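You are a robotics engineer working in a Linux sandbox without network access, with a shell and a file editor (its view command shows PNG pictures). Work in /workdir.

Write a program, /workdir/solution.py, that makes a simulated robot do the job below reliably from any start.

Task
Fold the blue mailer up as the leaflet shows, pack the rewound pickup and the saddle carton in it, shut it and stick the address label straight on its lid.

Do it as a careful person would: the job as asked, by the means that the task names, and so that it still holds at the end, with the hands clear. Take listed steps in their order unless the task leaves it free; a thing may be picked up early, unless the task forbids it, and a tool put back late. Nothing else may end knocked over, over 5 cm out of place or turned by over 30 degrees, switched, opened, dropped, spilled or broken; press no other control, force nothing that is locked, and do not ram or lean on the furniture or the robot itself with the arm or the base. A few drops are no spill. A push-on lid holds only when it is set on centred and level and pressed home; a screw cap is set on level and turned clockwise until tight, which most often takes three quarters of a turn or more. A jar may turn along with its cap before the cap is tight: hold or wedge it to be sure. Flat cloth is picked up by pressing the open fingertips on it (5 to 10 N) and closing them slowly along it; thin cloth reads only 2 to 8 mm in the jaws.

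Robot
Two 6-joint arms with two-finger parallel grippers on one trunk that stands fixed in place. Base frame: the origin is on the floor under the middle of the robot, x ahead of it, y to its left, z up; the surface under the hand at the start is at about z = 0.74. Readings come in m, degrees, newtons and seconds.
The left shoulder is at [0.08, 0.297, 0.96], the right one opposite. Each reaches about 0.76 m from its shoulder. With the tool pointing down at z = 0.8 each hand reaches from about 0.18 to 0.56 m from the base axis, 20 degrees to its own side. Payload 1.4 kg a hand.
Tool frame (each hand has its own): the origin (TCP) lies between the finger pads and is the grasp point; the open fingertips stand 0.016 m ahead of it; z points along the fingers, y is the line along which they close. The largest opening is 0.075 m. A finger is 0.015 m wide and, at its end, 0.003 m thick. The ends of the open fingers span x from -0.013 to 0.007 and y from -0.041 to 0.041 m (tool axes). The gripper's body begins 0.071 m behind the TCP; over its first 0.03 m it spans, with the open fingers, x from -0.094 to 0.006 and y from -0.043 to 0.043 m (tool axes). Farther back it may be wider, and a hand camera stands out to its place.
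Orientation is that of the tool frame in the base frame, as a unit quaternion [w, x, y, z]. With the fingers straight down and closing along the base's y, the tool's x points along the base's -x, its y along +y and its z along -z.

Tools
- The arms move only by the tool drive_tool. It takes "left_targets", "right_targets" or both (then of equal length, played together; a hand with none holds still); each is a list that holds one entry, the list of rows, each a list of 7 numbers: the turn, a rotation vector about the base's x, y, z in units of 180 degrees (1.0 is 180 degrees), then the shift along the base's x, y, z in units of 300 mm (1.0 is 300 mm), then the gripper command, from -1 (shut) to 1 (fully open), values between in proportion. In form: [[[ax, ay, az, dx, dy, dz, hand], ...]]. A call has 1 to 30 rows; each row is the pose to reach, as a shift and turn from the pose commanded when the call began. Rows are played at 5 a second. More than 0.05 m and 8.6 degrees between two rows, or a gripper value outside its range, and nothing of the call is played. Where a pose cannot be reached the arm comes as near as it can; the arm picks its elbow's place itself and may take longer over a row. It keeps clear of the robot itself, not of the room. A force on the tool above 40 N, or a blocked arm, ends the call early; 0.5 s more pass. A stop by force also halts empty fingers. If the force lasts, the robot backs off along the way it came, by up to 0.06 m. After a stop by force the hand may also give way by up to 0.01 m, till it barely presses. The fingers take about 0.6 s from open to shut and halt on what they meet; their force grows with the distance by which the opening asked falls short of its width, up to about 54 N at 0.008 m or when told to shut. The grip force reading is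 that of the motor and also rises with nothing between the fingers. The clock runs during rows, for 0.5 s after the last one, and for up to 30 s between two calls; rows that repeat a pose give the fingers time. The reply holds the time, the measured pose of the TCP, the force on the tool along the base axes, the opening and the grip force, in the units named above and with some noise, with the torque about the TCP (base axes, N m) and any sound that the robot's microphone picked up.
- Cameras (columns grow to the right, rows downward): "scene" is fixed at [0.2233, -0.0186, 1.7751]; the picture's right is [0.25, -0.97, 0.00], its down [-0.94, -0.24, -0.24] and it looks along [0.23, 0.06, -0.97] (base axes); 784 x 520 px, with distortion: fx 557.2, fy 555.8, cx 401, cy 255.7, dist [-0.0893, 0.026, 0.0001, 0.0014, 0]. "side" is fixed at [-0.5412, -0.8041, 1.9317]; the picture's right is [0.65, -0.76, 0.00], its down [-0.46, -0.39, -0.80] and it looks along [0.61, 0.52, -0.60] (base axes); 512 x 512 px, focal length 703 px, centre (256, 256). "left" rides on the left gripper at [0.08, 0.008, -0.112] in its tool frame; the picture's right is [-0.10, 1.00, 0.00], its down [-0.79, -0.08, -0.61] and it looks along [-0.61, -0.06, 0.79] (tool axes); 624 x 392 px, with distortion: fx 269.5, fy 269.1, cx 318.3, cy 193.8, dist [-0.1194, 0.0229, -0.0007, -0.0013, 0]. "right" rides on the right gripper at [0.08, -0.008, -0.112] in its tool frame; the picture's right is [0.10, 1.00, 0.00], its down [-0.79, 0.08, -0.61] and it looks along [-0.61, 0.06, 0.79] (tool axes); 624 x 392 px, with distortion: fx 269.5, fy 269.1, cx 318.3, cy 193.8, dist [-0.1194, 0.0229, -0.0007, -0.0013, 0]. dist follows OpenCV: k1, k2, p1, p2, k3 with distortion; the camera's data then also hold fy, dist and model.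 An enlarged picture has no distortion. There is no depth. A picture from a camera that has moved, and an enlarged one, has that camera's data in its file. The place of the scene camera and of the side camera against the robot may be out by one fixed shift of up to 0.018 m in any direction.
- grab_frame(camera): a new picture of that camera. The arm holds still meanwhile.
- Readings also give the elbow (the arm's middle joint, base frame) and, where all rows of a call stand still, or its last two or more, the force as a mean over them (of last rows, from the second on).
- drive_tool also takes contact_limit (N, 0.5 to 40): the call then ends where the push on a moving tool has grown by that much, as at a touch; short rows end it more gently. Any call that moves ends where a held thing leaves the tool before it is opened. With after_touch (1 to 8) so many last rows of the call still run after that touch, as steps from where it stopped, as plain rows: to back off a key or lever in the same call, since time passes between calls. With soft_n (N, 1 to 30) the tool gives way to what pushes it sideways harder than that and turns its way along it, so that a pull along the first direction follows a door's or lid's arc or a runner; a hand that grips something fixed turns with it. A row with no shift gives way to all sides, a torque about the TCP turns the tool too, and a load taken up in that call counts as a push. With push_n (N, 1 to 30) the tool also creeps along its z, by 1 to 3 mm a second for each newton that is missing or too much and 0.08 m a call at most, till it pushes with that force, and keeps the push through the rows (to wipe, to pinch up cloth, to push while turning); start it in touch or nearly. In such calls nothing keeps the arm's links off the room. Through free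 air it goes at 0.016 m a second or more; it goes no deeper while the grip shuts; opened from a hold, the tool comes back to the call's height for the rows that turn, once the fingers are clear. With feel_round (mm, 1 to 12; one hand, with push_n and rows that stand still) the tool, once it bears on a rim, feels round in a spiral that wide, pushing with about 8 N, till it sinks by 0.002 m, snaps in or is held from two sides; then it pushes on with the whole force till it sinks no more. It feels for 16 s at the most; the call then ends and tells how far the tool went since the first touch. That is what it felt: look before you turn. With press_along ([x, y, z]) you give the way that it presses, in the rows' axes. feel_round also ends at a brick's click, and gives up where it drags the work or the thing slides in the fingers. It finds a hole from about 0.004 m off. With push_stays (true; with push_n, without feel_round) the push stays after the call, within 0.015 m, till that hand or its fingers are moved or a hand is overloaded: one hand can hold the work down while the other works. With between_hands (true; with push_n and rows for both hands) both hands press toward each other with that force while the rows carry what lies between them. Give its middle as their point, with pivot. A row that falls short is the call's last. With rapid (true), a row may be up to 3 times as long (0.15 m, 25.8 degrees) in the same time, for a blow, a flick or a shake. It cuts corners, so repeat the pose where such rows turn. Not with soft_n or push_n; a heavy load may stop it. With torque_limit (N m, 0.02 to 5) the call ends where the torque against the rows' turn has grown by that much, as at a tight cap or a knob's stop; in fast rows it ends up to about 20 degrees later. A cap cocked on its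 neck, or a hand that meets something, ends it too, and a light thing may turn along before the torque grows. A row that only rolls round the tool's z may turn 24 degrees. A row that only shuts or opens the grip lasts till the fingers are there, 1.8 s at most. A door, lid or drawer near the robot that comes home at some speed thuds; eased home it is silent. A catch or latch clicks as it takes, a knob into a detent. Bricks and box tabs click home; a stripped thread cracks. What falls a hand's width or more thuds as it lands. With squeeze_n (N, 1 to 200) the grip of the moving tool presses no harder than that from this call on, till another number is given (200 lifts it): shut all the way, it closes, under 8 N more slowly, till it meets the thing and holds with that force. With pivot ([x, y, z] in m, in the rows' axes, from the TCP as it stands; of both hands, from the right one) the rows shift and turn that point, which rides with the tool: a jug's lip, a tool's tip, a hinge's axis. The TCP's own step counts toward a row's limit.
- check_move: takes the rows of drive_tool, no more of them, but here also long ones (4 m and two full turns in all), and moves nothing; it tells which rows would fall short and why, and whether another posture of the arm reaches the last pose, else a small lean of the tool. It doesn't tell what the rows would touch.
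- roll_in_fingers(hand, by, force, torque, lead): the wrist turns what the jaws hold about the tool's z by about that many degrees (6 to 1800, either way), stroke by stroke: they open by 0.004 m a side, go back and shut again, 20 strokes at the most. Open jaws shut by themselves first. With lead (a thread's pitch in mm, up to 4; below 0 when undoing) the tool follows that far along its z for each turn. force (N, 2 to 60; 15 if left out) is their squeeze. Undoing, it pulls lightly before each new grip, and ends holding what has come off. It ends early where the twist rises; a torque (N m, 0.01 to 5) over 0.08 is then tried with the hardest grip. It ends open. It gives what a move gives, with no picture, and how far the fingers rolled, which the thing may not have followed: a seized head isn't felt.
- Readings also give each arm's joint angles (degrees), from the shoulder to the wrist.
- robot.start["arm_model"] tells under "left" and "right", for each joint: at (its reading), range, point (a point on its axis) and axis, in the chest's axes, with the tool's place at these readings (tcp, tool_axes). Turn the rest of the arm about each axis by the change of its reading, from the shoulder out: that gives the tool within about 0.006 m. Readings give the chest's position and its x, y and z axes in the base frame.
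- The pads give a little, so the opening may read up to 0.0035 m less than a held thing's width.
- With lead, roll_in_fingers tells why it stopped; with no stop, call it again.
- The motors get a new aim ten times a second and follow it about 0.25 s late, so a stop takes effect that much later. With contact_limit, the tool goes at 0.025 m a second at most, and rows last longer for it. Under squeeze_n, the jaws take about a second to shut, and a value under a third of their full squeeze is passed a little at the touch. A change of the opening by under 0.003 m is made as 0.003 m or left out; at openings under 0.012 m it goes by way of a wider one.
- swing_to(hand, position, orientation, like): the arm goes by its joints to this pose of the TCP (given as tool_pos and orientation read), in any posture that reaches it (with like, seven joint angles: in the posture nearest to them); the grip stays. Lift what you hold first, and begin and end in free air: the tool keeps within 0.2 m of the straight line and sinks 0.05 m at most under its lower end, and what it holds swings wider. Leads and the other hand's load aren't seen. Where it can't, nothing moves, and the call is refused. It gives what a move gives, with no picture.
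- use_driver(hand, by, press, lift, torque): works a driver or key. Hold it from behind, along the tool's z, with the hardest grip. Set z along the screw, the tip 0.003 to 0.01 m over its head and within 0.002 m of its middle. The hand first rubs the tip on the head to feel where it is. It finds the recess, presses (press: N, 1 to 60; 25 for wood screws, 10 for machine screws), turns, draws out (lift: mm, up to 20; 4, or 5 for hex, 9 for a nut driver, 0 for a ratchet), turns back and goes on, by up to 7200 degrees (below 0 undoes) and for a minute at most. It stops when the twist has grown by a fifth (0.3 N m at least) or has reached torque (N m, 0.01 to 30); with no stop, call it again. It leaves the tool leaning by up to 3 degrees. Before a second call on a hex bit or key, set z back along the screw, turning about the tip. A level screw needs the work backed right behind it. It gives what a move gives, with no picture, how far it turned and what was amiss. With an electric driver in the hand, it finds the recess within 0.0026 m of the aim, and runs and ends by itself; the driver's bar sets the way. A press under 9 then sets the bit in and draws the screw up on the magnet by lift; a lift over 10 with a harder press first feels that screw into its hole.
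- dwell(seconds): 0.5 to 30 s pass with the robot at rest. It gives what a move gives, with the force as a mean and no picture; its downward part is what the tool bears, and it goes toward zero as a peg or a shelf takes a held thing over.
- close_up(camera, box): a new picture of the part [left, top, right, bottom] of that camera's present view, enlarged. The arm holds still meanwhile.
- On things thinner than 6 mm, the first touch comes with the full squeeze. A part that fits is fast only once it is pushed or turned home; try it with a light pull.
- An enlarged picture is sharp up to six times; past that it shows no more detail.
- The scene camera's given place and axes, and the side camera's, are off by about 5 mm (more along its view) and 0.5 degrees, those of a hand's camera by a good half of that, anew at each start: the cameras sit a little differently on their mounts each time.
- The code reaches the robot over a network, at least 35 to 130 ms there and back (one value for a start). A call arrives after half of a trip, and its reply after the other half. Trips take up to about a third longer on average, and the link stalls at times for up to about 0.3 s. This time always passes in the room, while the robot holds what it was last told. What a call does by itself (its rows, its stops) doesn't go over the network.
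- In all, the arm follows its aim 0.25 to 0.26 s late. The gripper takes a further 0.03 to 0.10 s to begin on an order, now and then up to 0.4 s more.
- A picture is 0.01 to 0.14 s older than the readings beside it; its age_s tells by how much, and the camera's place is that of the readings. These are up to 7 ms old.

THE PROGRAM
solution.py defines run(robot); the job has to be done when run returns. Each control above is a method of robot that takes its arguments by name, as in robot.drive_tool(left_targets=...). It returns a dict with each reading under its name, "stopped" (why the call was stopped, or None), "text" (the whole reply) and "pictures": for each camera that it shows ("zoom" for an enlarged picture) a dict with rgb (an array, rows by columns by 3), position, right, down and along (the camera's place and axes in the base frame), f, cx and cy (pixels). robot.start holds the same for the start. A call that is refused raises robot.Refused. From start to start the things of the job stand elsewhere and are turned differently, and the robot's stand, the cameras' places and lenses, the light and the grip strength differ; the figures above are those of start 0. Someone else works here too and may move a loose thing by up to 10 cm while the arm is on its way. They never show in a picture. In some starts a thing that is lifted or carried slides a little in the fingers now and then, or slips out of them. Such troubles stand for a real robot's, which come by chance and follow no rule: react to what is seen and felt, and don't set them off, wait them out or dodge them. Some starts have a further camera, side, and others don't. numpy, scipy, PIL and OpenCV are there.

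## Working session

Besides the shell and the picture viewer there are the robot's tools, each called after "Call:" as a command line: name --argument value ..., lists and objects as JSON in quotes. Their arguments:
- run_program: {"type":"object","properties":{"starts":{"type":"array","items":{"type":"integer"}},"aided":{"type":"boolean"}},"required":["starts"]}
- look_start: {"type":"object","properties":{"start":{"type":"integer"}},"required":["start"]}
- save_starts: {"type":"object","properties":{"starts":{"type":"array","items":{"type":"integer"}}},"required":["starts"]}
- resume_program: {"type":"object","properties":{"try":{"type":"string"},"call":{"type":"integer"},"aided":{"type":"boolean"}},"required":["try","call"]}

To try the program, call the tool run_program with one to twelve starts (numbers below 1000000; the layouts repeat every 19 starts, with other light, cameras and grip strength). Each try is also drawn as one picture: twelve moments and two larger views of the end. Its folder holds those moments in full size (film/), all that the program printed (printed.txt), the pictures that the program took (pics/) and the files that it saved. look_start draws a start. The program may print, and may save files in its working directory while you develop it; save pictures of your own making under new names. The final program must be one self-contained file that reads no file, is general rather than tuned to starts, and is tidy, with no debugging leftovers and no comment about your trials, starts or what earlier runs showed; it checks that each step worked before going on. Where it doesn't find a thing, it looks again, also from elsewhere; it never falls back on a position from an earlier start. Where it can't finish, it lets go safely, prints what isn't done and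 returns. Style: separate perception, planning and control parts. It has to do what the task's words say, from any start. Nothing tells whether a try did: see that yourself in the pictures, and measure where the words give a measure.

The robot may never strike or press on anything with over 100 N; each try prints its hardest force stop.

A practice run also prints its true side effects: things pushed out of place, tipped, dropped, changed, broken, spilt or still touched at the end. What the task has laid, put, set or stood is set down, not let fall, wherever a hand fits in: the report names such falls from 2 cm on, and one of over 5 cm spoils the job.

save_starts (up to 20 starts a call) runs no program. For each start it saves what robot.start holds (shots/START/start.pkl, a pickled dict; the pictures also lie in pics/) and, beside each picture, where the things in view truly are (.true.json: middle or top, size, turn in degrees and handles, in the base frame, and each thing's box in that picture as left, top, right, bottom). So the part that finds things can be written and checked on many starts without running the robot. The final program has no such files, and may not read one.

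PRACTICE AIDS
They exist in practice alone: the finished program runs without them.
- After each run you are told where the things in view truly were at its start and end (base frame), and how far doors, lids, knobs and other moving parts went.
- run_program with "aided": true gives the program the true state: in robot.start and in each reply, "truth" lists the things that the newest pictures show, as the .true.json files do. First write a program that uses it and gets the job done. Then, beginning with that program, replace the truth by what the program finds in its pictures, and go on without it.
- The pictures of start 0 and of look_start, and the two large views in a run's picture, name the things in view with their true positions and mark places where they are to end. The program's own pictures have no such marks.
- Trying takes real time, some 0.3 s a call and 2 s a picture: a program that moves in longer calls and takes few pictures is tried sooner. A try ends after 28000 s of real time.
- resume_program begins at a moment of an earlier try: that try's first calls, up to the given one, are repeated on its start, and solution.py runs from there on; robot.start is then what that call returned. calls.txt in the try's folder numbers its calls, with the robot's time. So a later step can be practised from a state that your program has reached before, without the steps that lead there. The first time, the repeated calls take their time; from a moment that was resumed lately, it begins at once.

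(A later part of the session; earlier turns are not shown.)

```bash
cd /workdir; cat src/55_strokes.py
```

```text
# ======================================================================================
# Planning: the strokes that fold the card
# ======================================================================================

def all_attitudes():
    """The hand's axes for every lean up to 72 degrees and every roll."""
    leans = [np.eye(3)] + [turn((cos(way), sin(way), 0), 12 * ring) for ring in range(1, 7)
                           for way in np.arange(0, 360, 360 / (8, 12, 18, 24, 36, 36)[ring - 1])]
    return np.array([lean @ turn(Z, roll) @ DOWN for lean in leans for roll in np.arange(0, 360, 22.5)])


ATTITUDES = all_attitudes()
LEANS = np.degrees(np.arccos(-ATTITUDES[:, 2, 2]))
LIFT_OPENING = 44.0
PIN_FORCE = 22.0
OUTER, INNER = -1, 1
TIP_BALLS = HAND_BALLS[HAND_BALLS[:, 2] > -50]


def tip_poses(mailer, point, *normals):
    """Poses of the shut fingers whose tip rests, at a point, on planes with these normals."""
    axes = mailer.frame[:3, :3] @ ATTITUDES
    return pose(point + sum((np.abs(normal @ axes) @ (6.5, 3, 0))[:, None] * normal for normal in normals), axes)


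def grip_axes(panel, slope, slant, sign):
    """Axes, in the flat blank's frame, of a hand that meets a panel's free edge.

    The fingers close across a plane that rises from the crease at the slope, and slant within that plane."""
    back = turn(Z, slant) @ PANELS[panel].outward
    return turn(PANELS[panel].axis, slope) @ np.c_[np.cross(back, sign * Z), sign * Z, -back]


def grip_pose(mailer, panel, tip, slant, sign):
    """The fingers on both faces of a panel, their tips at a point of the flat blank."""
    return mailer.panel_frames()[panel] @ pose((*tip, CARD / 2), grip_axes(panel, 0, slant, sign))


def push_stop(mailer, panel, point, force=0.0, gap=0.0, face=OUTER, finger=0, opening=0.0, touch=(), attitudes=ATTITUDES,
              flank=8.0, **more):
    """One finger (1 or -1), or both shut (0), on a face of a panel, the tip over a point of the flat blank.

    Where the finger leans past the panel's edge, its flank bears on that edge instead, which is avoided beyond some millimetres."""
    frame, outline, axes = mailer.panel_frames()[panel], PANELS[panel], mailer.frame[:3, :3] @ attitudes
    centres, radii = np.split(TIP_BALLS[finger * TIP_BALLS[:, 1] >= 0], [3], 1)
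    balls = centres @ np.swapaxes(frame[:3, :3].T @ axes, 1, 2)
    beside = np.maximum(((balls[..., :2] + point) @ outline.normals.T - outline.limits).max(-1), 0)
    reach = np.sqrt(np.maximum(radii.T ** 2 - beside ** 2, 0))
    depths = np.where((reach > 0) | (radii.T < 1.6), reach - face * balls[..., 2], -np.inf)
    depth = depths.max(1)
    heights = CARD / 2 + face * (CARD / 2 + gap + depth)
    places = apply(frame, np.c_[np.tile(point, (len(depth), 1)), heights]) - finger * opening / 2 * axes[:, :, 1]
    stop = Stop(pose(places, axes), mailer, opening, -face * force * frame[:3, 2], (panel, *touch), **more)
    stop.cost += 1.7 * (1 + attitudes[:, 2, 2]) + ((depth - depths[:, radii[:, 0] < 2].max(1)) / flank) ** 2
    return stop


def bent(mailer, shares, slope):
    """The mailer with a chain of creases bent further, each by its share, until the last panel has a slope."""
    more = max(slope - sum(mailer.angles[name] for name in shares), 0)
    return mailer.folded({name: mailer.angles[name] + share * more for name, share in shares.items()})


def pad_stop(mailer, panel, shares, point, lean, slant, sign, below=0.0, beyond=0.0, press=0.0, lift=0.0,
             opening=LIFT_OPENING, speed=30):
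    """The end of the outer finger's pad at a point of a panel's underside, or below it or farther in."""
    frame = mailer.panel_frames()[panel]
    along = -frame[:3, :3] @ PANELS[panel].outward
    axes = mailer.frame[:3, :3] @ grip_axes(panel, 90 - lean, slant, sign)
    at = apply(frame, (*point, 0)) + beyond * along - below * Z
    at[2] = max(at[2], mailer.frame[2, 3] + 3 * sin(lean) + 6 * abs(sin(slant)))
    return Stop(pose(at + sign * axes[:, 1] * opening / 2, axes), mailer, opening, press * along + lift * frame[:3, 2],
                ("table", *shares), speed=speed)


def pry_stroke(mailer, panel, edge, shares, slope, slant, sign):
    """Press a finger's pad against a cut edge that lies on the table and draw it up by friction."""
    def stop(state, **more):
        return pad_stop(state, panel, shares, edge, 7, slant, sign, **more)

    stops = [stop(mailer, below=-22, beyond=-6, speed=50), stop(mailer, below=9, beyond=-6, lift=-3.5),
             stop(mailer, below=9, beyond=5, press=7, lift=-3.5), stop(mailer, below=9, beyond=5, press=7, lift=-3)]
    stops += [stop(bent(mailer, shares, part * slope), beyond=5, press=7, lift=1.5 + part, speed=10 + 15 * part) for part in (0.1, 0.3, 0.5, 0.75, 1)]
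    raised = stops[-1].mailer
    stops.append(stop(raised, beyond=-10, speed=60))
    stops[-1].mailer = mailer.sprung_back({name: raised.angles[name] for name in shares})
    return stops[:4], stops[4:-1], stops[-1:]


def scoop_stroke(mailer, panel, edge, tip, shares, slope, slant, sign):
    """Bring a finger under the edge of a panel that stands a little off the table, slide in and grip it."""
    def stop(state, lean, slanted, point=edge, **more):
        return pad_stop(state, panel, shares, point, lean, slanted * slant, sign, **more)

    stops = [stop(mailer, 12, 0.3, below=-20, beyond=-9, speed=50), stop(mailer, 12, 0.3, below=9, beyond=-9, lift=-1.5),
             stop(mailer, 12, 0.3, below=9, beyond=2, press=4.5, lift=-1.5)]
    for part in (0.4, 0.55, 0.7, 0.85, 1):
        stops.append(stop(bent(mailer, shares, part * slope), 12 + (78 - slope) * (part - 0.25) / 0.75, part,
                          below=4, beyond=4 * part + 2, press=5 - 3 * part, lift=1))
    state = stops[-1].mailer
    stops.append(stop(state, 90 - slope, 1, tip, opening=16))
    stops[-1].ignore = (panel,)
    return stops + [Stop(grip_pose(state, panel, tip, slant, sign), state, 0, touch=("table", *shares), ignore=(panel,), speed=25)]


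def hold_down(mailer, wall, angle, opening):
    """The force with which a hand that turns a wall has to keep the base on the table."""
    return -Z * (0 if opening else 0.7 + mailer.torque(wall, angle) / 80)


def ear_grip(mailer, wall, side, tip, slant, sign):
    """Makes the stops of a hand that holds a wall's ear; the ear may be bent to any angle that leaves it room."""
    s, w, ear = SIDE[side], 1 if wall == "back" else -1, f"{side} {wall} ear"

    def stop(angle, opening=0.0, back=0.0, bends=np.arange(0, 61, 7.5), speed=45):
        bends = np.array([bend for bend in bends if 43.5 * sin(bend - 4) * -cos(angle) < 3.5 * sin(angle)] or [0])
        poses = [grip_pose(mailer.folded({wall: angle, ear: bend}), ear, (s * tip[0], w * tip[1]), s * w * slant, sign)
                 @ pose(-back * Z) for bend in bends]
        return Stop(poses, mailer.folded({wall: angle}), opening, hold_down(mailer, wall, angle, opening),
                    ("table", wall, f"{side} wing"), (ear,), bends ** 2 / 2500, speed)
    return stop


def turn_and_leave(stop, mailer, wall, ear, first, top):
    """Turn a gripped wall to an angle; then back to where it will rest, and let go."""
    rested = mailer.sprung_back({wall: top}, held=True)
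    rest, bend = rested.angles[wall], mailer.angles[ear] / 2
    there = [stop(angle) for angle in np.linspace(first, top, 2 + int((top - first) / 13))[1:-1]] + [stop(top, bends=[-6 if top < 120 else 0])]
    back = [stop(angle, speed=60) for angle in np.linspace(top, rest, 5)[1:]]
    for part, share in zip(back, (0.75, 0.5, 0.25, 0)):
        part.force = share * there[-1].force - (1 - share) * 0.7 * Z
    leave = [stop(rest, 26, away, np.maximum(bend + np.array([-15, -7, 0, 7]), 0), 60) for away in (0, 22, 45)]
    leave[-1].mailer = rested
    return there, back + leave


def raise_stroke(mailer, wall, side, top, tip, slope, slant, sign):
    """Scoop up an ear and turn its wall up by it: the stops to take hold, to turn, and to leave."""
    s, w, ear = SIDE[side], 1 if wall == "back" else -1, f"{side} {wall} ear"
    take = scoop_stroke(mailer, ear, (s * 127.5, w * 76), (s * tip[0], w * tip[1]), {ear: 1}, slope, s * w * slant, sign)
    mailer = mailer.sprung_back({ear: slope})
    return take, *turn_and_leave(ear_grip(mailer, wall, side, tip, slant, sign), mailer, wall, ear, mailer.angles[wall], top)


def regrip_stroke(mailer, wall, side, top, tip, ahead, slant, sign):
    """Grip the ear of a half-raised wall, the hand some degrees ahead of the wall, and turn the wall on."""
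    ear, stop = f"{side} {wall} ear", ear_grip(mailer, wall, side, tip, slant, sign)
    first, bends = mailer.angles[wall] + ahead, np.maximum(mailer.angles[ear] + np.array([-15, -7, 0, 7]), 0)
    take = [stop(first, opening, away, bends) for opening, away in ((48, 45), (48, 22), (48, 0), (0, 0))]
    for part in take[:-1]:
        part.mailer = mailer
        part.poses[:, :3, 3] += stop(mailer.angles[wall], bends=bends[:1]).pose[:3, 3] - take[-1].pose[:3, 3]
    return take, *turn_and_leave(stop, mailer, wall, ear, first, top)


def edge_hold_stroke(mailer, panel, angle, tip, depth, slant, sign, press):
    """Grip a raised panel, which brings its crease to an angle, just to have a hold on the mailer."""
    def stop(opening, away, state, press=0.0):
        axes = grip_pose(held, panel, tip, slant, sign)[:3, :3]
        return Stop(pose(grip_pose(state, panel, tip, slant, sign)[:3, 3], axes) @ pose(-away * Z), state, opening,
                    -Z * press, ("table", *(name for name in PANELS if PANELS[name].parent == panel)), (panel,))

    held = mailer.folded({panel: angle})
    opened = [stop(44, part * depth, mailer) for part in (0, 0.5, 1)]
    return opened[::-1] + [stop(0, 0, held)], [stop(0, 0, held, press)], [stop(0, 0, held)] + opened


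def tipped(mailer, tilt=None):
    """The mailer rocked back until it lies on its lid, with its base and front wall in the air; or part of the way."""
    back = mailer.angles["back"] - (0 if mailer.angles["base"] > 10 else 3)
    return mailer.folded({"back": back, "base": back if tilt is None else tilt})


def tip_stroke(mailer, along):
    """Press the half-raised lid down to the table, where it stays."""
    def press(share, gap=0.0):
        return push_stop(tipped(mailer, share * tipped(mailer).angles["base"]), "lid", (along, 135), gap=gap, face=INNER, speed=45,
                         touch=("table", "back"))
    return [press(0, 14), press(0)], [press(share) for share in (0.3, 0.6, 0.9)], [press(1, 25)]


def lay_stroke(mailer, along, first, top, slant, sign):
    """Grip the front wall of the tipped mailer, the fingers at some slope, and lay the base down with that wall upright."""
    def stop(tilt, slope, opening=0.0, away=0.0, state=None):
        held = mailer.folded({"base": tilt, "front": slope - tilt})
        grip = grip_pose(held, "front", (along, -91), slant, sign)
        grip[:3, 3] = grip_pose(state or held, "front", (along, -91), slant, sign)[:3, 3]
        return Stop(grip @ pose(-away * Z), state or held, opening, -Z * (0 if opening else 0.5 + (slope - tilt) / 40),
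                    ("table", "front", *EARS["front"]), () if opening else ("front",), speed=60)

    mailer = tipped(mailer)
    tilt, rested = mailer.angles["base"], mailer.sprung_back({"front": top}).folded({"base": 0, "back": mailer.angles["back"] + 3})
    take = [stop(tilt, first, opening, away, mailer) for opening, away in ((56, 42), (56, 20), (56, 0), (0, 0))]
    there = [stop(tilt * (1 - share), first + share * (top - first)) for share in (0.25, 0.5, 0.75, 1)]
    return take, there, [stop(0, 76), stop(0, 76, 50, 0, rested), stop(0, 76, 50, 30, rested)]


def front_stroke(mailer, along):
    """Push the half-raised front wall right over."""
    def push(angle, load=1.0, gap=0.0, reach=46):
        return push_stop(mailer.folded({"front": angle}), "front", (along, -HALF_DEPTH - reach), load * mailer.torque("front", angle) / reach,
                         gap, touch=EARS["front"], speed=45)

    now, rest = mailer.angles["front"], mailer.sprung_back({"front": FULL_FOLD}, held=True).angles["front"]
    there = [push(angle) for angle in (60, 76, 92, 108, 124, 137, 147) if angle > now + 4]
    return [push(now, 0, 12), push(now, 0)], there, [push(130, 0.6), push(112, 0.3), push(95, 0), push(rest, 0, 10)]


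def ear_stroke(mailer, wall, side):
    """Push the ear of a raised wall right round; low down, and dragging it down so that the wall stays up."""
    s, w, ear = SIDE[side], 1 if wall == "back" else -1, f"{side} {wall} ear"

    def push(angle, load=0.0, gap=0.0, drag=0.0):
        state = mailer.folded({ear: angle, wall: mailer.angles[wall] + drag * max(84 - mailer.angles[wall], 0)})
        stop = push_stop(state, ear, (s * 117, w * (69 - 6 * drag)), load * mailer.torque(ear, angle) / 37, gap, touch=("table", "base"), flank=1.0, speed=55)
        stop.force[2] -= 1.2 * drag * (load > 0)
        return stop

    now = mailer.angles[ear]
    course = ((25, 2, 0), (50, 2, 0), (75, 1.5, 0.3), (100, 1, 0.7), (120, 1, 1), (138, 0.7, 1), (152, 0.5, 1))
    there = [push(angle, load, 0, drag) for angle, load, drag in course if angle > now + 5]
    return [push(now, 0, 13), push(now)], there, [push(130, 0.5, 0, 1), push(105, 0.1, 0, 1), push(88, 0, 3, 1), push(88, 0, 14)]


def side_creases(side):
    return [f"{side} {part}" for part in ("outer", "top", "inner")]


def flap_stop(mailer, side, sign, part, reach, wall, hem, lean, opening=0.0, inward=0.0, up=0.0, gap=0.0, speed=35):
    """The inner finger on a side flap's inner wall, or the outer finger on its outer wall; the fingers close across the creases."""
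    s, (outer, top, inner), panel = SIDE[side], side_creases(side), f"{side} {part}"
    ears = [f"{side} {wall} ear" for wall in EARS]
    angles = {outer: wall, top: min(hem, 90), inner: hem - 90} | dict.fromkeys(ears, wall)
    state = mailer.folded({name: max(angle, mailer.angles[name]) for name, angle in angles.items()})
    attitudes = np.array([grip_axes(outer, 90 - lean, s * slant, sign) for slant in range(-40, 11, 10)])
    stop = push_stop(state, panel, (PANELS[panel].hinge[0] + s * reach, 0), 0, gap, OUTER, sign if panel == inner else -sign, opening,
                     ("table", outer, top, inner), attitudes, speed=speed, ignore=(outer, top, inner, *ears) if panel == outer else ())
    stop.force = mailer.direction(-s * inward, 0, up)
    return stop


def stand_stroke(mailer, side, sign):
    """Get a finger under a side flap and lift it, close to its creases, until its outer wall stands."""
    outer, top, inner = side_creases(side)
    stop = functools.partial(flap_stop, mailer if mailer.rise(inner) > 6 else mailer.folded({top: 24}), side, sign, "inner")
    take = [stop(72, 0, 0, 56, gap=14), stop(44, 0, 0, 58, gap=2)]
    there = [stop(*row) for row in ((33, 10, 36, 58, 0, 0.5, 1), (21, 22, 42, 60, 0, 1, 1), (13, 40, 45, 60, 0, 2, 0.5),
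                                    (13, 62, 48, 60, 0, 2, 0), (13, 78, 50, 60, 0, 2, -0.5), (13, 90, 52, 60, 0, 2, -1))]
    return take, there, [stop(13, 70, 40, 60, speed=60), stop(13, 48, 30, 60, gap=12, speed=60)]


def roll_stroke(mailer, side, sign):
    """Back a side flap's outer wall with one finger, curl the flap over the ears with the other, and pinch it home."""
    stop = functools.partial(flap_stop, mailer, side, sign)
    take = [stop("inner", 13, 0, 0, 60, gap=12), stop("inner", 13, 0, 0, 60)]
    lift = [stop("inner", 13, 64, 42, 60, 12, 1.5, -0.5), stop("inner", 13, 80, 48, 60, 34, 2, -1)]
    curl = [stop("outer", *row) for row in ((37, 90, 50, 60, 40, 2.5, -1), (37, 90, 67, 48, 44, 2.5, -2), (37, 90, 85, 32, 46, 2.5, -2),
                                            (37, 90, 104, 16, 46, 2, -3), (35, 90, 122, 0, 42, 0, -3), (28, 90, 145, 0, 31, -1, -3),
                                            (27, 90, 165, 0, 20, 0, 2), (27, 90, 180, 0, 10, 0, 2))]
    leave = [stop("outer", 25, 90, 180, 0, 22, gap=6.5) for _ in range(2)]
    leave[1].poses = pose(62 * Z) @ leave[1].poses
    return take, lift + curl, leave


def brace_stroke(mailer, side, lean, swing):
    """Lay the slanting edges of the open fingers on both ears of one side and press them down, which stands the walls upright."""
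    s = SIDE[side]
    axes = mailer.frame[:3, :3] @ turn(Z, swing) @ turn(Y, s * lean) @ turn(Z, 90 - 90 * s) @ DOWN

    def stop(share, force, up=0.0, speed=30):
        state = mailer.folded({wall: mailer.angles[wall] + share * (91 - mailer.angles[wall]) for wall in EARS})
        front, back = (apply(state.panel_frames()[f"{side} {wall} ear"], (s * 116, w * 98.3, CARD / 2)) for wall, w in zip(EARS, (-1, 1)))
        opening = np.clip((back - front) @ mailer.direction(0, 1) - 8, 0, FULL_OPENING)
        return Stop(pose((front + back) / 2 + up * Z + axes @ (15, 0, 9), axes), state, opening, -force * Z,
                    ignore=[f"{side} {wall} ear" for wall in EARS], speed=speed)

    return [stop(0, 0, 18), stop(0, 3)], [stop(0, 7), stop(0.5, 9), stop(1, 12)], [stop(1, 0, 4), stop(1, 0, 25, 60)]


def spots_near(x, y, xs, ys):
    """Places to hold the card down, each with a cost for its distance from the best."""
    return [(a, b, np.hypot(a - x, b - y) / 30) for a in xs for b in ys]


def ear_spots(wall, side):
    s, w = SIDE[side], 1 if wall == "back" else -1
    return spots_near(-s * 10, w * 10, [-s * x for x in (10, 35, 50)], [w * y for y in (-15, 10)])


def far_spots(side):
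    return spots_near(-SIDE[side] * 45, 0, [-SIDE[side] * x for x in (25, 45, 60)], (-18, 0, 18))


def pry_ways(mailer, panel):
    """Ways to lift an ear or a side flap that lies on the table, so that it stays a little off it."""
    side, part = panel.split()[:2]
    s = SIDE[side]
    if part in EARS:
        edges, shares, slope, spots = [(s * 127.5, 76 if part == "back" else -76)], {panel: 1}, 42, ear_spots(part, side)
    else:
        edges, shares, slope, spots = [(s * 204.3, y) for y in (-22, 22)], dict(zip(side_creases(side), (0.08, 0.7, 0.22))), 64, far_spots(side)
    return [Way(side, abs(slant) / 10, pry_stroke, panel, edge, shares, slope, slant, sign, spots=spots)
            for edge in edges for slant in (0, 20, -20) for sign in (1, -1)]


def raise_ways(mailer):
    return [Way(hand, (100 - top) / 10, raise_stroke, "back", hand, top, (109, 88), 45, slant, SIDE[hand],
                spots=ear_spots("back", hand), lifts=f"{hand} back ear")
            for hand in HANDS for top in (100, 88) for slant in (31, 34)]


def tip_ways(mailer):
    return [Way(hand, 0, tip_stroke, SIDE[hand] * 45) for hand in HANDS]


def lay_ways(mailer):
    return [Way(hand, (first - 60) / 25 + (100 - top) / 40 + slant / 40, lay_stroke, SIDE[hand] * 32, first, top, SIDE[hand] * slant, sign)
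            for hand in HANDS for first in (60, 76) for top in (100, 90) for slant in (0, 22) for sign in (1, -1)]


def front_ways(mailer):
    return [Way(hand, along / 60, front_stroke, SIDE[hand] * along,
                spots=spots_near(0, 15, [-SIDE[hand] * x for x in (0, 15, 30, 45)], (10, 30))) for hand in HANDS for along in (22, 40)]


def overfold_ways(mailer):
    return [Way(hand, ahead / 25 + mailer.angles[f"{OTHER[hand]} back ear"] / 10, regrip_stroke, "back", hand, 143, (111, 85), ahead, slant, -SIDE[hand],
                spots=spots_near(-SIDE[hand] * 120, 0, [-SIDE[hand] * x for x in (120, 135, 165)], (-30, 0)))
            for hand in HANDS for ahead in (12, 22) for slant in (55, 59)]


def ear_ways(mailer, wall, side):
    return [Way(side, 0, ear_stroke, wall, side, spots=far_spots(side))]


def stand_ways(mailer, side):
    return [Way(side, 0, stand_stroke, side, sign, spots=far_spots(side), lifts=f"{side} inner") for sign in (1, -1)]


def roll_ways(mailer, side):
    """The first side is rolled with the walls braced upright; after that they stand, and the box is held by its front wall."""
    holds = front_hold_ways(mailer, OTHER[side], 10) if mailer.angles[f"{OTHER[side]} inner"] > 70 else brace_ways(mailer, OTHER[side])
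    return [Way(side, 0, roll_stroke, side, sign, holds=holds) for sign in (1, -1)]


def front_hold_ways(mailer, hand, press=0.7):
    return [Way(hand, 0.3 + abs(slant - 20) / 50, edge_hold_stroke, "front", max(76, mailer.angles["front"]), (SIDE[hand] * 30, -93), 42,
                SIDE[hand] * slant, sign, press) for slant in (0, 22, 38) for sign in (1, -1)]


def brace_ways(mailer, side):
    return [Way(side, abs(lean - 42) / 8 + abs(swing) / 15, brace_stroke, side, lean, swing) for lean in (42, 34) for swing in (0, 15, -15, 28, -28)]


def ear_hold_stroke(mailer, wall, side, slant, sign):
    """Scoop up the ear of a flat wall just to have a hold on the mailer."""
    take = raise_stroke(mailer, wall, side, 0, (105, 80), 45, slant, sign)[0]
    held = take[-1]
    leave = [Stop(held.pose @ pose(-away * Z), held.mailer, 18, touch=held.touch, ignore=held.ignore) for away in (0, 20, 45)]
    leave[-1].mailer = mailer.sprung_back({f"{side} {wall} ear": 45})
    return take, [], leave


def holding_ways(mailer):
    """Ways to take hold of the mailer in order to slide it."""
    ways = []
    for hand, (wall, angle) in itertools.product(HANDS, ((wall, mailer.angles[wall]) for wall in EARS)):
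        s = SIDE[hand]
        if angle < 12:
            ways += [Way(hand, 3 + abs(slant) / 30, ear_hold_stroke, wall, hand, slant, s, spots=ear_spots(wall, hand), lifts=f"{hand} {wall} ear")
                     for slant in (0, 20, -15)]
        elif wall == "front" and angle > 40:
            ways += front_hold_ways(mailer, hand)
    return ways


def carry(stop, goal):
    """Stops that slide the mailer to another place while the hand holds it as at this stop."""
    start = stop.mailer.frame
    count = int(np.ceil(np.linalg.norm((goal - start)[:2, 3]) / 50 + np.linalg.norm(turn_between(start, goal)) / 14 - 0.01))
    return [stop.at(blend(start, goal, (i + 1) / count)) for i in range(count)]


def thing_stop(mailer, name, frame, pitch, roll, apart, up, opening, speed=55):
    """The fingers across a thing's width, or some way above that."""
    grip = pose((0, 0, 6), turn(Y, pitch) @ turn(Z, roll) @ DOWN)
    stop = Stop(pose(up * Z) @ frame @ grip, mailer, min(SIZES[name][1] + opening, 72), speed=speed,
                touch=("table", "base", "front", "back", "lid", "tuck"), ignore=(name,))
    stop.apart = apart
    return stop


def pick_stroke(mailer, name, start, pitch, roll):
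    stop = functools.partial(thing_stop, mailer, name, start, pitch, roll, True)
    return [stop(55, 30), stop(25, 30), stop(0, 30, 40), stop(0, -7, 30)], [stop(22, -7)], []


def transfer_stroke(mailer, name, start, pitch, roll, goal):
    """Grip a thing; lift it and lower it at a goal, from over the box's walls if that is where it goes; and leave it."""
    in_box = np.linalg.norm(goal[:3, 3] - mailer.point(0, 0)) < 60
    take, lift, _ = pick_stroke(mailer, name, start, pitch, roll)
    stop, high = functools.partial(thing_stop, mailer, name, goal, pitch, roll, not in_box), 72 if in_box else 22
    return take, lift + [stop(high, -7), stop(high / 2, -7), stop(8, -7), stop(-1, -7, 20)], [stop(0, 4, 20), stop(35, 4), stop(75, 4)]


def pick_ways(name, start):
    return [Way(hand, abs(pitch) / 30, pick_stroke, name, start, pitch, roll) for hand in HANDS for roll in (0, 180) for pitch in (0, 14, -14, 26, -26)]


def transfer_ways(picks, goals):
    """Ways to take a thing to one of some (pose, cost) goals after one of some ways to pick it up."""
    return [Way(pick.hand, pick.cost + cost, transfer_stroke, *pick.details, goal @ pose(axes=turn(Z, flip)))
            for pick in picks for goal, cost in goals for flip in (0, 180)]


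def berths(mailer, name):
    """Where a thing is set down in the box, as (pose, cost); tilted a little for the hand to clear the lid."""
    rows = {"carton": ((19, 17), (19, 23)), "pickup": ((-15, 4), (-13, 8))}[name]
    return [(mailer.frame @ pose((0, y, CARD + SIZES[name][1] / 2 * sin(tilt)), turn(X, tilt)), i / 2) for i, (y, tilt) in enumerate(rows)]


def lying_flat(mailer):
    return [name for name in PANELS if mailer.panel_frames()[name][2, 2] > 0.995]


def pin_stop(mailer, spots, aside=0.0):
    """The stop of a hand that holds the card down, at best leaning aside (along X) by some degrees; spots are (x, y, cost)."""
    steep = LEANS < 50
    leaning = 2.7 * ((ATTITUDES[steep, :2, 2] + (sin(aside), 0)) ** 2).sum(1) * (3 if aside else 1)
    cost = np.concatenate([leaning + extra for _, _, extra in spots])
    poses = np.concatenate([tip_poses(mailer, mailer.point(x, y, CARD), Z)[steep] for x, y, _ in spots])
    return Stop(poses, mailer, 0, -PIN_FORCE * Z, ("table", *lying_flat(mailer)), cost=cost, speed=30)


def plan_pin(arm, room, stop, states, others):
    """Choose a pinning pose that is clear of the other arm and of the mailer in all its states."""
    order = np.argsort(stop.cost)
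    best = np.inf
    for first in range(0, len(order), 400):
        chosen = order[first:first + 400]
        if stop.cost[chosen[0]] > best:
            break
        cost = rate(arm, room, stop, chosen, others)
        for state in states:
            chosen, cost = chosen[np.isfinite(cost)], cost[np.isfinite(cost)]
            later = Stop(stop.poses, state, stop.opening, touch=stop.touch, cost=stop.cost)
            cost = np.maximum(cost, rate(arm, room, later, chosen, None))
        if cost.min(initial=np.inf) < best:
            best, stop.pose = cost.min(), stop.poses[chosen[cost.argmin()]]
    return best
```

```bash
cd /workdir; cat src/57_places.py src/60_control.py
```

```text
# ======================================================================================
# Planning: which way to do a step, and where the mailer has to lie for it
# ======================================================================================

FAR_ENOUGH = 330.0


class Way:
    """One way to do a step: the hand, what speaks against it, and how its strokes follow from the mailer.

    The strokes are three lists of stops: to take up the card, to bend it, and to leave it. Meanwhile the other hand presses
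    the card down at one of the spots, or takes one of the holds. A way that lifts a panel needs it a little off the table."""

    def __init__(self, hand, cost, maker, *details, spots=(), holds=(), lifts=None):
        self.hand, self.cost, self.maker, self.details = hand, cost, maker, details
        self.spots, self.holds, self.lifts = spots, holds, lifts

    def strokes(self, mailer):
        return self.maker(mailer, *self.details)


def best_way(arms, room, mailer, ways, others=None, helped=False):
    """The cheapest way that works, alone or with the other hand's help: (cost, way, its strokes with their poses chosen)."""
    rated = []
    for way in sorted(ways, key=lambda way: way.cost):
        if way.cost < min([np.inf] + [entry[0] for entry in rated]) + 3 * helped:
            strokes = way.strokes(mailer)
            rated.append((way.cost + plan_stroke(arms[way.hand], room, sum(strokes, []), others), way, strokes))
    best = (np.inf, None, None)
    for cost, way, strokes in sorted(rated, key=lambda entry: entry[0])[:6]:
        if cost < best[0] - 1.5 * helped:
            cost += best_help(arms, room, way, sum(strokes, []))[0] if helped else 0
            best = (cost, way, strokes) if cost < best[0] else best
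    return best


def swept(arm, stops):
    return arm.balls(arm.solve(np.array([stop.pose for stop in stops]))[0], np.array([stop.opening for stop in stops]))


def in_place(stops):
    """Those of a way's stops that the other hand helps with: of a way that slides the mailer, just taking hold."""
    if np.allclose(stops[0].mailer.frame, stops[-1].mailer.frame):
        return stops
    return stops[:1 + [stop.opening for stop in stops].index(0)]


def best_help(arms, room, way, stops):
    """What the other hand does best during a way's stops, a pinning stop or a way to hold, and what that adds to their cost."""
    stops = in_place(stops)
    arm, other, mailer = arms[way.hand], arms[OTHER[way.hand]], stops[0].mailer
    free, path, states = plan_stroke(arm, room, stops), swept(arm, stops), [stop.mailer for stop in stops[2::2]]
    best = (np.inf if way.spots or way.holds else 0, None)

    def weigh(help_, cost, held):
        return (cost + plan_stroke(arm, room, stops, swept(other, [held])) - free if cost < best[0] else np.inf), help_

    for aside in (0, 15, 28, 40) if way.spots else ():
        pin = pin_stop(mailer, way.spots, SIDE[other.name] * aside)
        if best[0] > aside / 20:
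            best = min(best, weigh(pin, plan_pin(other, room, pin, states, None if aside else path) + aside ** 2 / 1200, pin), key=lambda entry: entry[0])
    for hold in way.holds:
        if best[0] > hold.cost:
            take, there, back = hold.strokes(mailer)
            best = min(best, weigh(hold, hold.cost + plan_stroke(other, room, take + there + back), (take + there)[-1]), key=lambda entry: entry[0])
    return best


HAND_OUTLINE = np.array([(x, y, -104) for x in (-81, -7) for y in (-30, 30)] + [(87, 0, -138), (-44, 0, -140), (-44, 0, -181)])
CARD_MARKS = [(name, point) for name, point, _, _ in outline_marks(14)]


def card_points(mailer):
    """Points along the edges of all panels, in the mailer's own frame."""
    frames = mailer.moved(np.eye(4)).panel_frames()
    return np.array([apply(frames[name], point) for name, point in CARD_MARKS])


def clear_places(room, mailer):
    """Poses on the table to which the mailer can slide without touching anything, its own first."""
    places = np.array([flat_pose(x, y, yaw, TABLE) for x in range(260, 441, 20) for y in range(-180, 181, 20)
                       for yaw in range(-130, -49, 10)])
    needed = np.array([(x, y, 0, 1) for x in (-135, 135) for y in (-100, 100)]).T
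    corners = places @ needed
    places = places[(corners[:, 0].min(1) > room.near_edge - 25) & (corners[:, 1].max(1) < room.left_edge - 10)]
    points = card_points(mailer)
    blocks = [*room.blocks.values(), PLATFORM]

    def gap(frames):
        moved = (points @ np.swapaxes(frames[:, :3, :3], 1, 2) + frames[:, None, :3, 3]).reshape(-1, 3).astype(np.float32)
        return np.array([block.distances(moved).reshape(len(frames), -1).min(1) for block in blocks]).T

    now = gap(mailer.frame[None])
    for share in (1, 0.75, 0.5, 0.25):
        if len(places):
            least = 14 if share == 1 else np.minimum(now, 10) - 1
            places = places[(gap(np.array([blend(mailer.frame, place, share) for place in places])) > least).all(1)]
    return np.concatenate([mailer.frame[None], places])


def joint_costs(arm, stops, places):
    """For each place of the mailer, a first guess at a stroke's cost from the joints' limits and the platform."""
    costs, shifts = np.zeros(len(places)), places @ inverse(stops[0].mailer.frame)
    stops = [stop for stop in stops if not stop.apart]
    for stop in stops[:1] + stops[:0:-3]:
        left = np.flatnonzero(np.isfinite(costs))
        poses = shifts[left, None] @ stop.poses[np.argsort(stop.cost)[:60]]
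        outline = (poses[..., None, :3, 3] + HAND_OUTLINE @ np.swapaxes(poses[..., :3, :3], -1, -2)).reshape(-1, 3)
        clear = PLATFORM.distances(outline).reshape(*poses.shape[:2], len(HAND_OUTLINE)).min(-1) > 26
        slack = np.where(clear, arm.solve(poses)[1], 0).max(1)
        costs[left] = np.maximum(costs[left], np.where(slack < 5, np.inf, np.maximum(20 - slack, 0) ** 2 / 100))
    return costs


def find_place(arms, room, mailer, needs):
    """Where to slide the mailer so that each need is met by one of its (way, stops): (cost, pose, ways)."""
    places = clear_places(room, mailer)
    apart = np.linalg.norm(places[:, None, :2, 3] - places[:, :2, 3], axis=-1) + 150 * np.linalg.norm(places[:, None, :2, 0] - places[:, :2, 0], axis=-1)
    travel = apart[0] / 200 + 0.5 * (apart[0] > 0)
    guesses = [np.array([way.cost + joint_costs(arms[way.hand], stops, places) for way, stops in need]) for need in needs]
    best, found = (np.inf, None, None), 0
    for _ in range(150):
        totals = travel + sum(guess.min(0) for guess in guesses)
        k = totals.argmin()
        if totals[k] >= best[0] or found > 5:
            break
        cost, ways = travel[k], []
        for need, guess in zip(needs, guesses):
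            i = guess[:, k].argmin()
            way, stops = need[i]
            ways.append(way)
            stops = [stop.at(places[k]) for stop in stops]
            cost += way.cost + plan_stroke(arms[way.hand], room, stops)
            cost += best_help(arms, room, way, stops)[0] / 2 if cost < best[0] else 0
            if not np.isfinite(cost):
                guess[i] += 0.1 + 0.5 * (apart[k] < 45)
                guess[:, apart[k] < 45] += 0.05
                guess[i, k] = np.inf
                break
        else:
            best, found, travel[k] = min(best, (cost, places[k], ways), key=lambda x: x[0]), found + 1, np.inf
    return best


def carried(way, goal):
    """A way of gripping the card, with the mailer slid to another place before it is let go."""
    def strokes(mailer):
        take, there, back = way.strokes(mailer)
        return take, there + carry((take + there)[-1], goal), [stop.at(goal) for stop in back]
    return Way(way.hand, way.cost, strokes, spots=way.spots, lifts=way.lifts)


def place_for(arms, room, mailer, steps):
    """Where the mailer lies best for the first of some steps, and for as many of the next as may be."""
    needs, state = [], mailer
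    for step in steps:
        needs.append([(way, sum(way.strokes(state), [])) for way in step(state)])
        state = needs[-1][0][1][-1].mailer
    found = [find_place(arms, room, mailer, needs[:count]) for count in range(1, len(needs) + 1)]
    return min(enumerate(found), key=lambda entry: entry[1][0] - 4.5 * entry[0])[1][1]


def distance_from_work(mailer, frame):
    """How far a thing lies from where the blank is now, and from where it and the hands will be."""
    at = frame[:3, 3]
    return min(2.2 * mailer.distances(at[None])[0] + 100, *(np.linalg.norm((at - middle)[:2]) for middle in (mailer.point(0, 0), (350, 0, 0))))


def parking_places(arm, room, mailer, name):
    """Free places on the table for a thing within an arm's reach, as (pose, cost), the farthest from the work first."""
    outline = box_corners(np.add(SIZES[name], (0, 24, 0)) * (1, 1, 0), (0, 0, 8))
    outline = np.concatenate([outline * (share, 1, 1) for share in (1, 0.5, 0)])
    places = []
    for x, y, yaw in itertools.product(range(220, 601, 20), room.left_edge - np.arange(40, 170, 15), (0, 45, 90, 135)):
        frame = flat_pose(x, y, yaw, TABLE)
        points = apply(frame, outline)
        on_table = points[:, 1].max() < room.left_edge - 8 and points[:, 0].min() > room.near_edge + 15
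        in_reach = arm.solve(natural_pose(arm, frame[:3, 3], 12))[1] > 9
        if on_table and in_reach and all(thing.distances(points).min() > 18 for thing in (mailer, *room.without([name]).blocks.values())):
            places.append((frame, max(FAR_ENOUGH - distance_from_work(mailer, frame), 0) / 12 + abs(x - 480) / 150))
    return sorted(places, key=lambda place: place[1])
# ======================================================================================
# Control
# ======================================================================================

class Rig:
    """Drives the arms along true fingertip poses and takes calibrated pictures."""

    def __init__(self, robot):
        self.robot = robot
        self.reply = start = robot.start
        self.arms = {hand: Arm(hand, start["arm_model"][hand], start["chest position"]) for hand in HANDS}
        self.calibration = Calibration(self.arms)
        self.lenses = {name: View(picture) for name, picture in start["pictures"].items()}
        self.mounts = {hand: inverse(self.read_tip(hand)) @ self.lenses[hand].given for hand in HANDS}
        self.command = {hand: self.read_tip(hand) for hand in HANDS}
        self.grip = dict.fromkeys(HANDS, FULL_OPENING)
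        self.clicks = 0

    def read_tip(self, hand):
        w, x, y, z = self.reply[f"{hand}_orientation"]
        axes = Rotation.from_quat([x, y, z, w]).as_matrix()
        return pose(1000 * np.array(self.reply[f"{hand}_tool_pos"]), axes) @ TIP_IN_TOOL

    def motor(self, hand):
        return np.radians(np.array(self.reply[f"{hand}_joint angles"])[REAL_JOINTS])

    def tip(self, hand):
        """Where the fingertips truly are."""
        arm = self.arms[hand]
        return arm.forward(arm.true_joints(arm.solve(self.read_tip(hand))[0]))

    def opening(self, hand):
        return 1000 * self.reply[f"{hand}_opening"]

    def force(self, hand):
        return np.array(self.reply[f"{hand}_wrist_force"])

    def balls(self, hand):
        return self.arms[hand].balls(self.arms[hand].solve(self.tip(hand))[0][None], self.opening(hand))

    def commanded(self, hand, stop):
        """The pose to command so that the fingertips truly come to a stop's pose and press with its force."""
        arm = self.arms[hand]
        q, slack = arm.solve(stop.pose)
        if slack < -12:
            raise Trouble(f"a pose is out of the {hand} arm's reach")
        return arm.forward(arm.motor_joints(q) + (arm.lead(q, stop.force) if stop.force.any() else 0))

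    def follow(self, hand, stops, hold=1, **options):
        """Move a hand through some stops and keep it at the last for some rows; gives False if the robot cut the move short."""
        poses = np.array([self.command[hand]] + [self.commanded(hand, stop) for stop in stops])
        grips = np.array([self.grip[hand]] + [stop.opening for stop in stops])
        steps = np.array([stop.speed for stop in stops]) / 5
        durations = [np.linalg.norm(np.diff(poses[:, :3, 3], axis=0), axis=1) / np.minimum(steps, 42),
                     np.linalg.norm(turn_between(poses[:-1], poses[1:]), axis=1) / np.minimum(steps * 0.6, 7.5),
                     np.abs(np.diff(grips)) / (2 * steps)]
        clock = np.r_[0, np.cumsum(1e-6 + np.max(durations, 0))]
        times = np.r_[np.linspace(0, clock[-1], int(np.ceil(clock[-1])) + 1)[1:], [clock[-1]] * hold]
        places = np.interp(times, clock, np.arange(len(clock)))
        legs = np.minimum(places.astype(int), len(stops) - 1)
        rows = [(blend(*poses[leg:leg + 2], place - leg), grip) for leg, place, grip in zip(legs, places, np.interp(times, clock, grips))]
        while rows:
            if self.send(hand, rows[:30], **options):
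                rows = rows[30:]
                continue
            slipped = re.search(r"row (\d+).*left the tool", self.reply["stopped"] or "")
            if not slipped:
                return False
            rows = rows[max(int(slipped[1]) - 2, 1):]
            rows = self.lead_in(hand, *rows[0]) + rows[1:] if rows else []
        return True

    def lead_in(self, hand, tip, grip):
        """Rows from the present command to another that is near."""
        return [(blend(self.command[hand], tip, share), grip) for share in (0.25, 0.5, 0.75, 1)]

    def send(self, hand, rows, **options):
        """Play (pose, opening) rows; gives whether all were played. A stop slackens both arms, so the other's push is renewed."""
        start, tools = self.command[hand] @ inverse(TIP_IN_TOOL), np.array([tip for tip, _ in rows]) @ inverse(TIP_IN_TOOL)
        targets = np.c_[turn_between(start, tools) / 180, (tools - start)[:, :3, 3] / 300, [2 * grip / FULL_OPENING - 1 for _, grip in rows]]
        self.reply = self.robot.drive_tool(**{f"{hand}_targets": [targets.tolist()]}, **options)
        self.clicks += "click" in self.reply["text"]
        self.command[hand], self.grip[hand] = rows[-1]
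        if not self.reply["stopped"] and "out of reach" not in self.reply["text"]:
            return True
        self.command[hand] = self.read_tip(hand)
        if self.reply["stopped"]:
            other, stopped = OTHER[hand], self.reply["stopped"]
            pushing, self.command[other] = self.command[other], self.read_tip(other)
            if np.linalg.norm((pushing - self.command[other])[:3, 3]) > 8 and "left the tool" in stopped:
                self.send(other, self.lead_in(other, pushing, self.grip[other]))
                self.reply = self.reply | {"stopped": stopped}
        return False

    def wait(self, seconds):
        self.reply = self.robot.dwell(seconds=seconds)

    def look(self, camera, around=None, radius=None):
        """A picture, enlarged to a ball round a point if one is given."""
        if around is None:
            self.reply = self.reply | self.robot.grab_frame(camera=camera)
            return self.placed(View(self.reply["pictures"][camera]), camera)
        lens = self.lenses[camera]
        frame = self.camera_frame(camera)
        half = radius * lens.focal[0] / np.linalg.norm(around - frame[:3, 3]) * lens.size / lens.size[1]
        half = np.clip(half, lens.size / 12, lens.size / 2 - 1)
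        middle = np.clip(lens.project(around, frame), half, lens.size - half)
        self.reply = self.reply | self.robot.close_up(camera=camera, box=[int(v) for v in (*middle - half, *middle + half)])
        return self.placed(View(self.reply["pictures"]["zoom"]), camera)

    def camera_frame(self, camera):
        mount = small_motion(self.calibration.mounts.get(camera, np.zeros(6)))
        return (self.tip(camera) @ self.mounts[camera] if camera in HANDS else self.lenses[camera].given) @ mount

    def placed(self, view, camera):
        if camera in HANDS:
            arm = self.arms[camera]
            view.hand, view.mount = camera, self.mounts[camera]
            view.motor = arm.solve(self.read_tip(camera))[0]
            view.sag = arm.sag(view.motor)
        view.frame = self.camera_frame(camera)
        view.arms = np.concatenate([np.c_[self.balls(hand)[0], BALL_RADII] for hand in HANDS])
        return view
```

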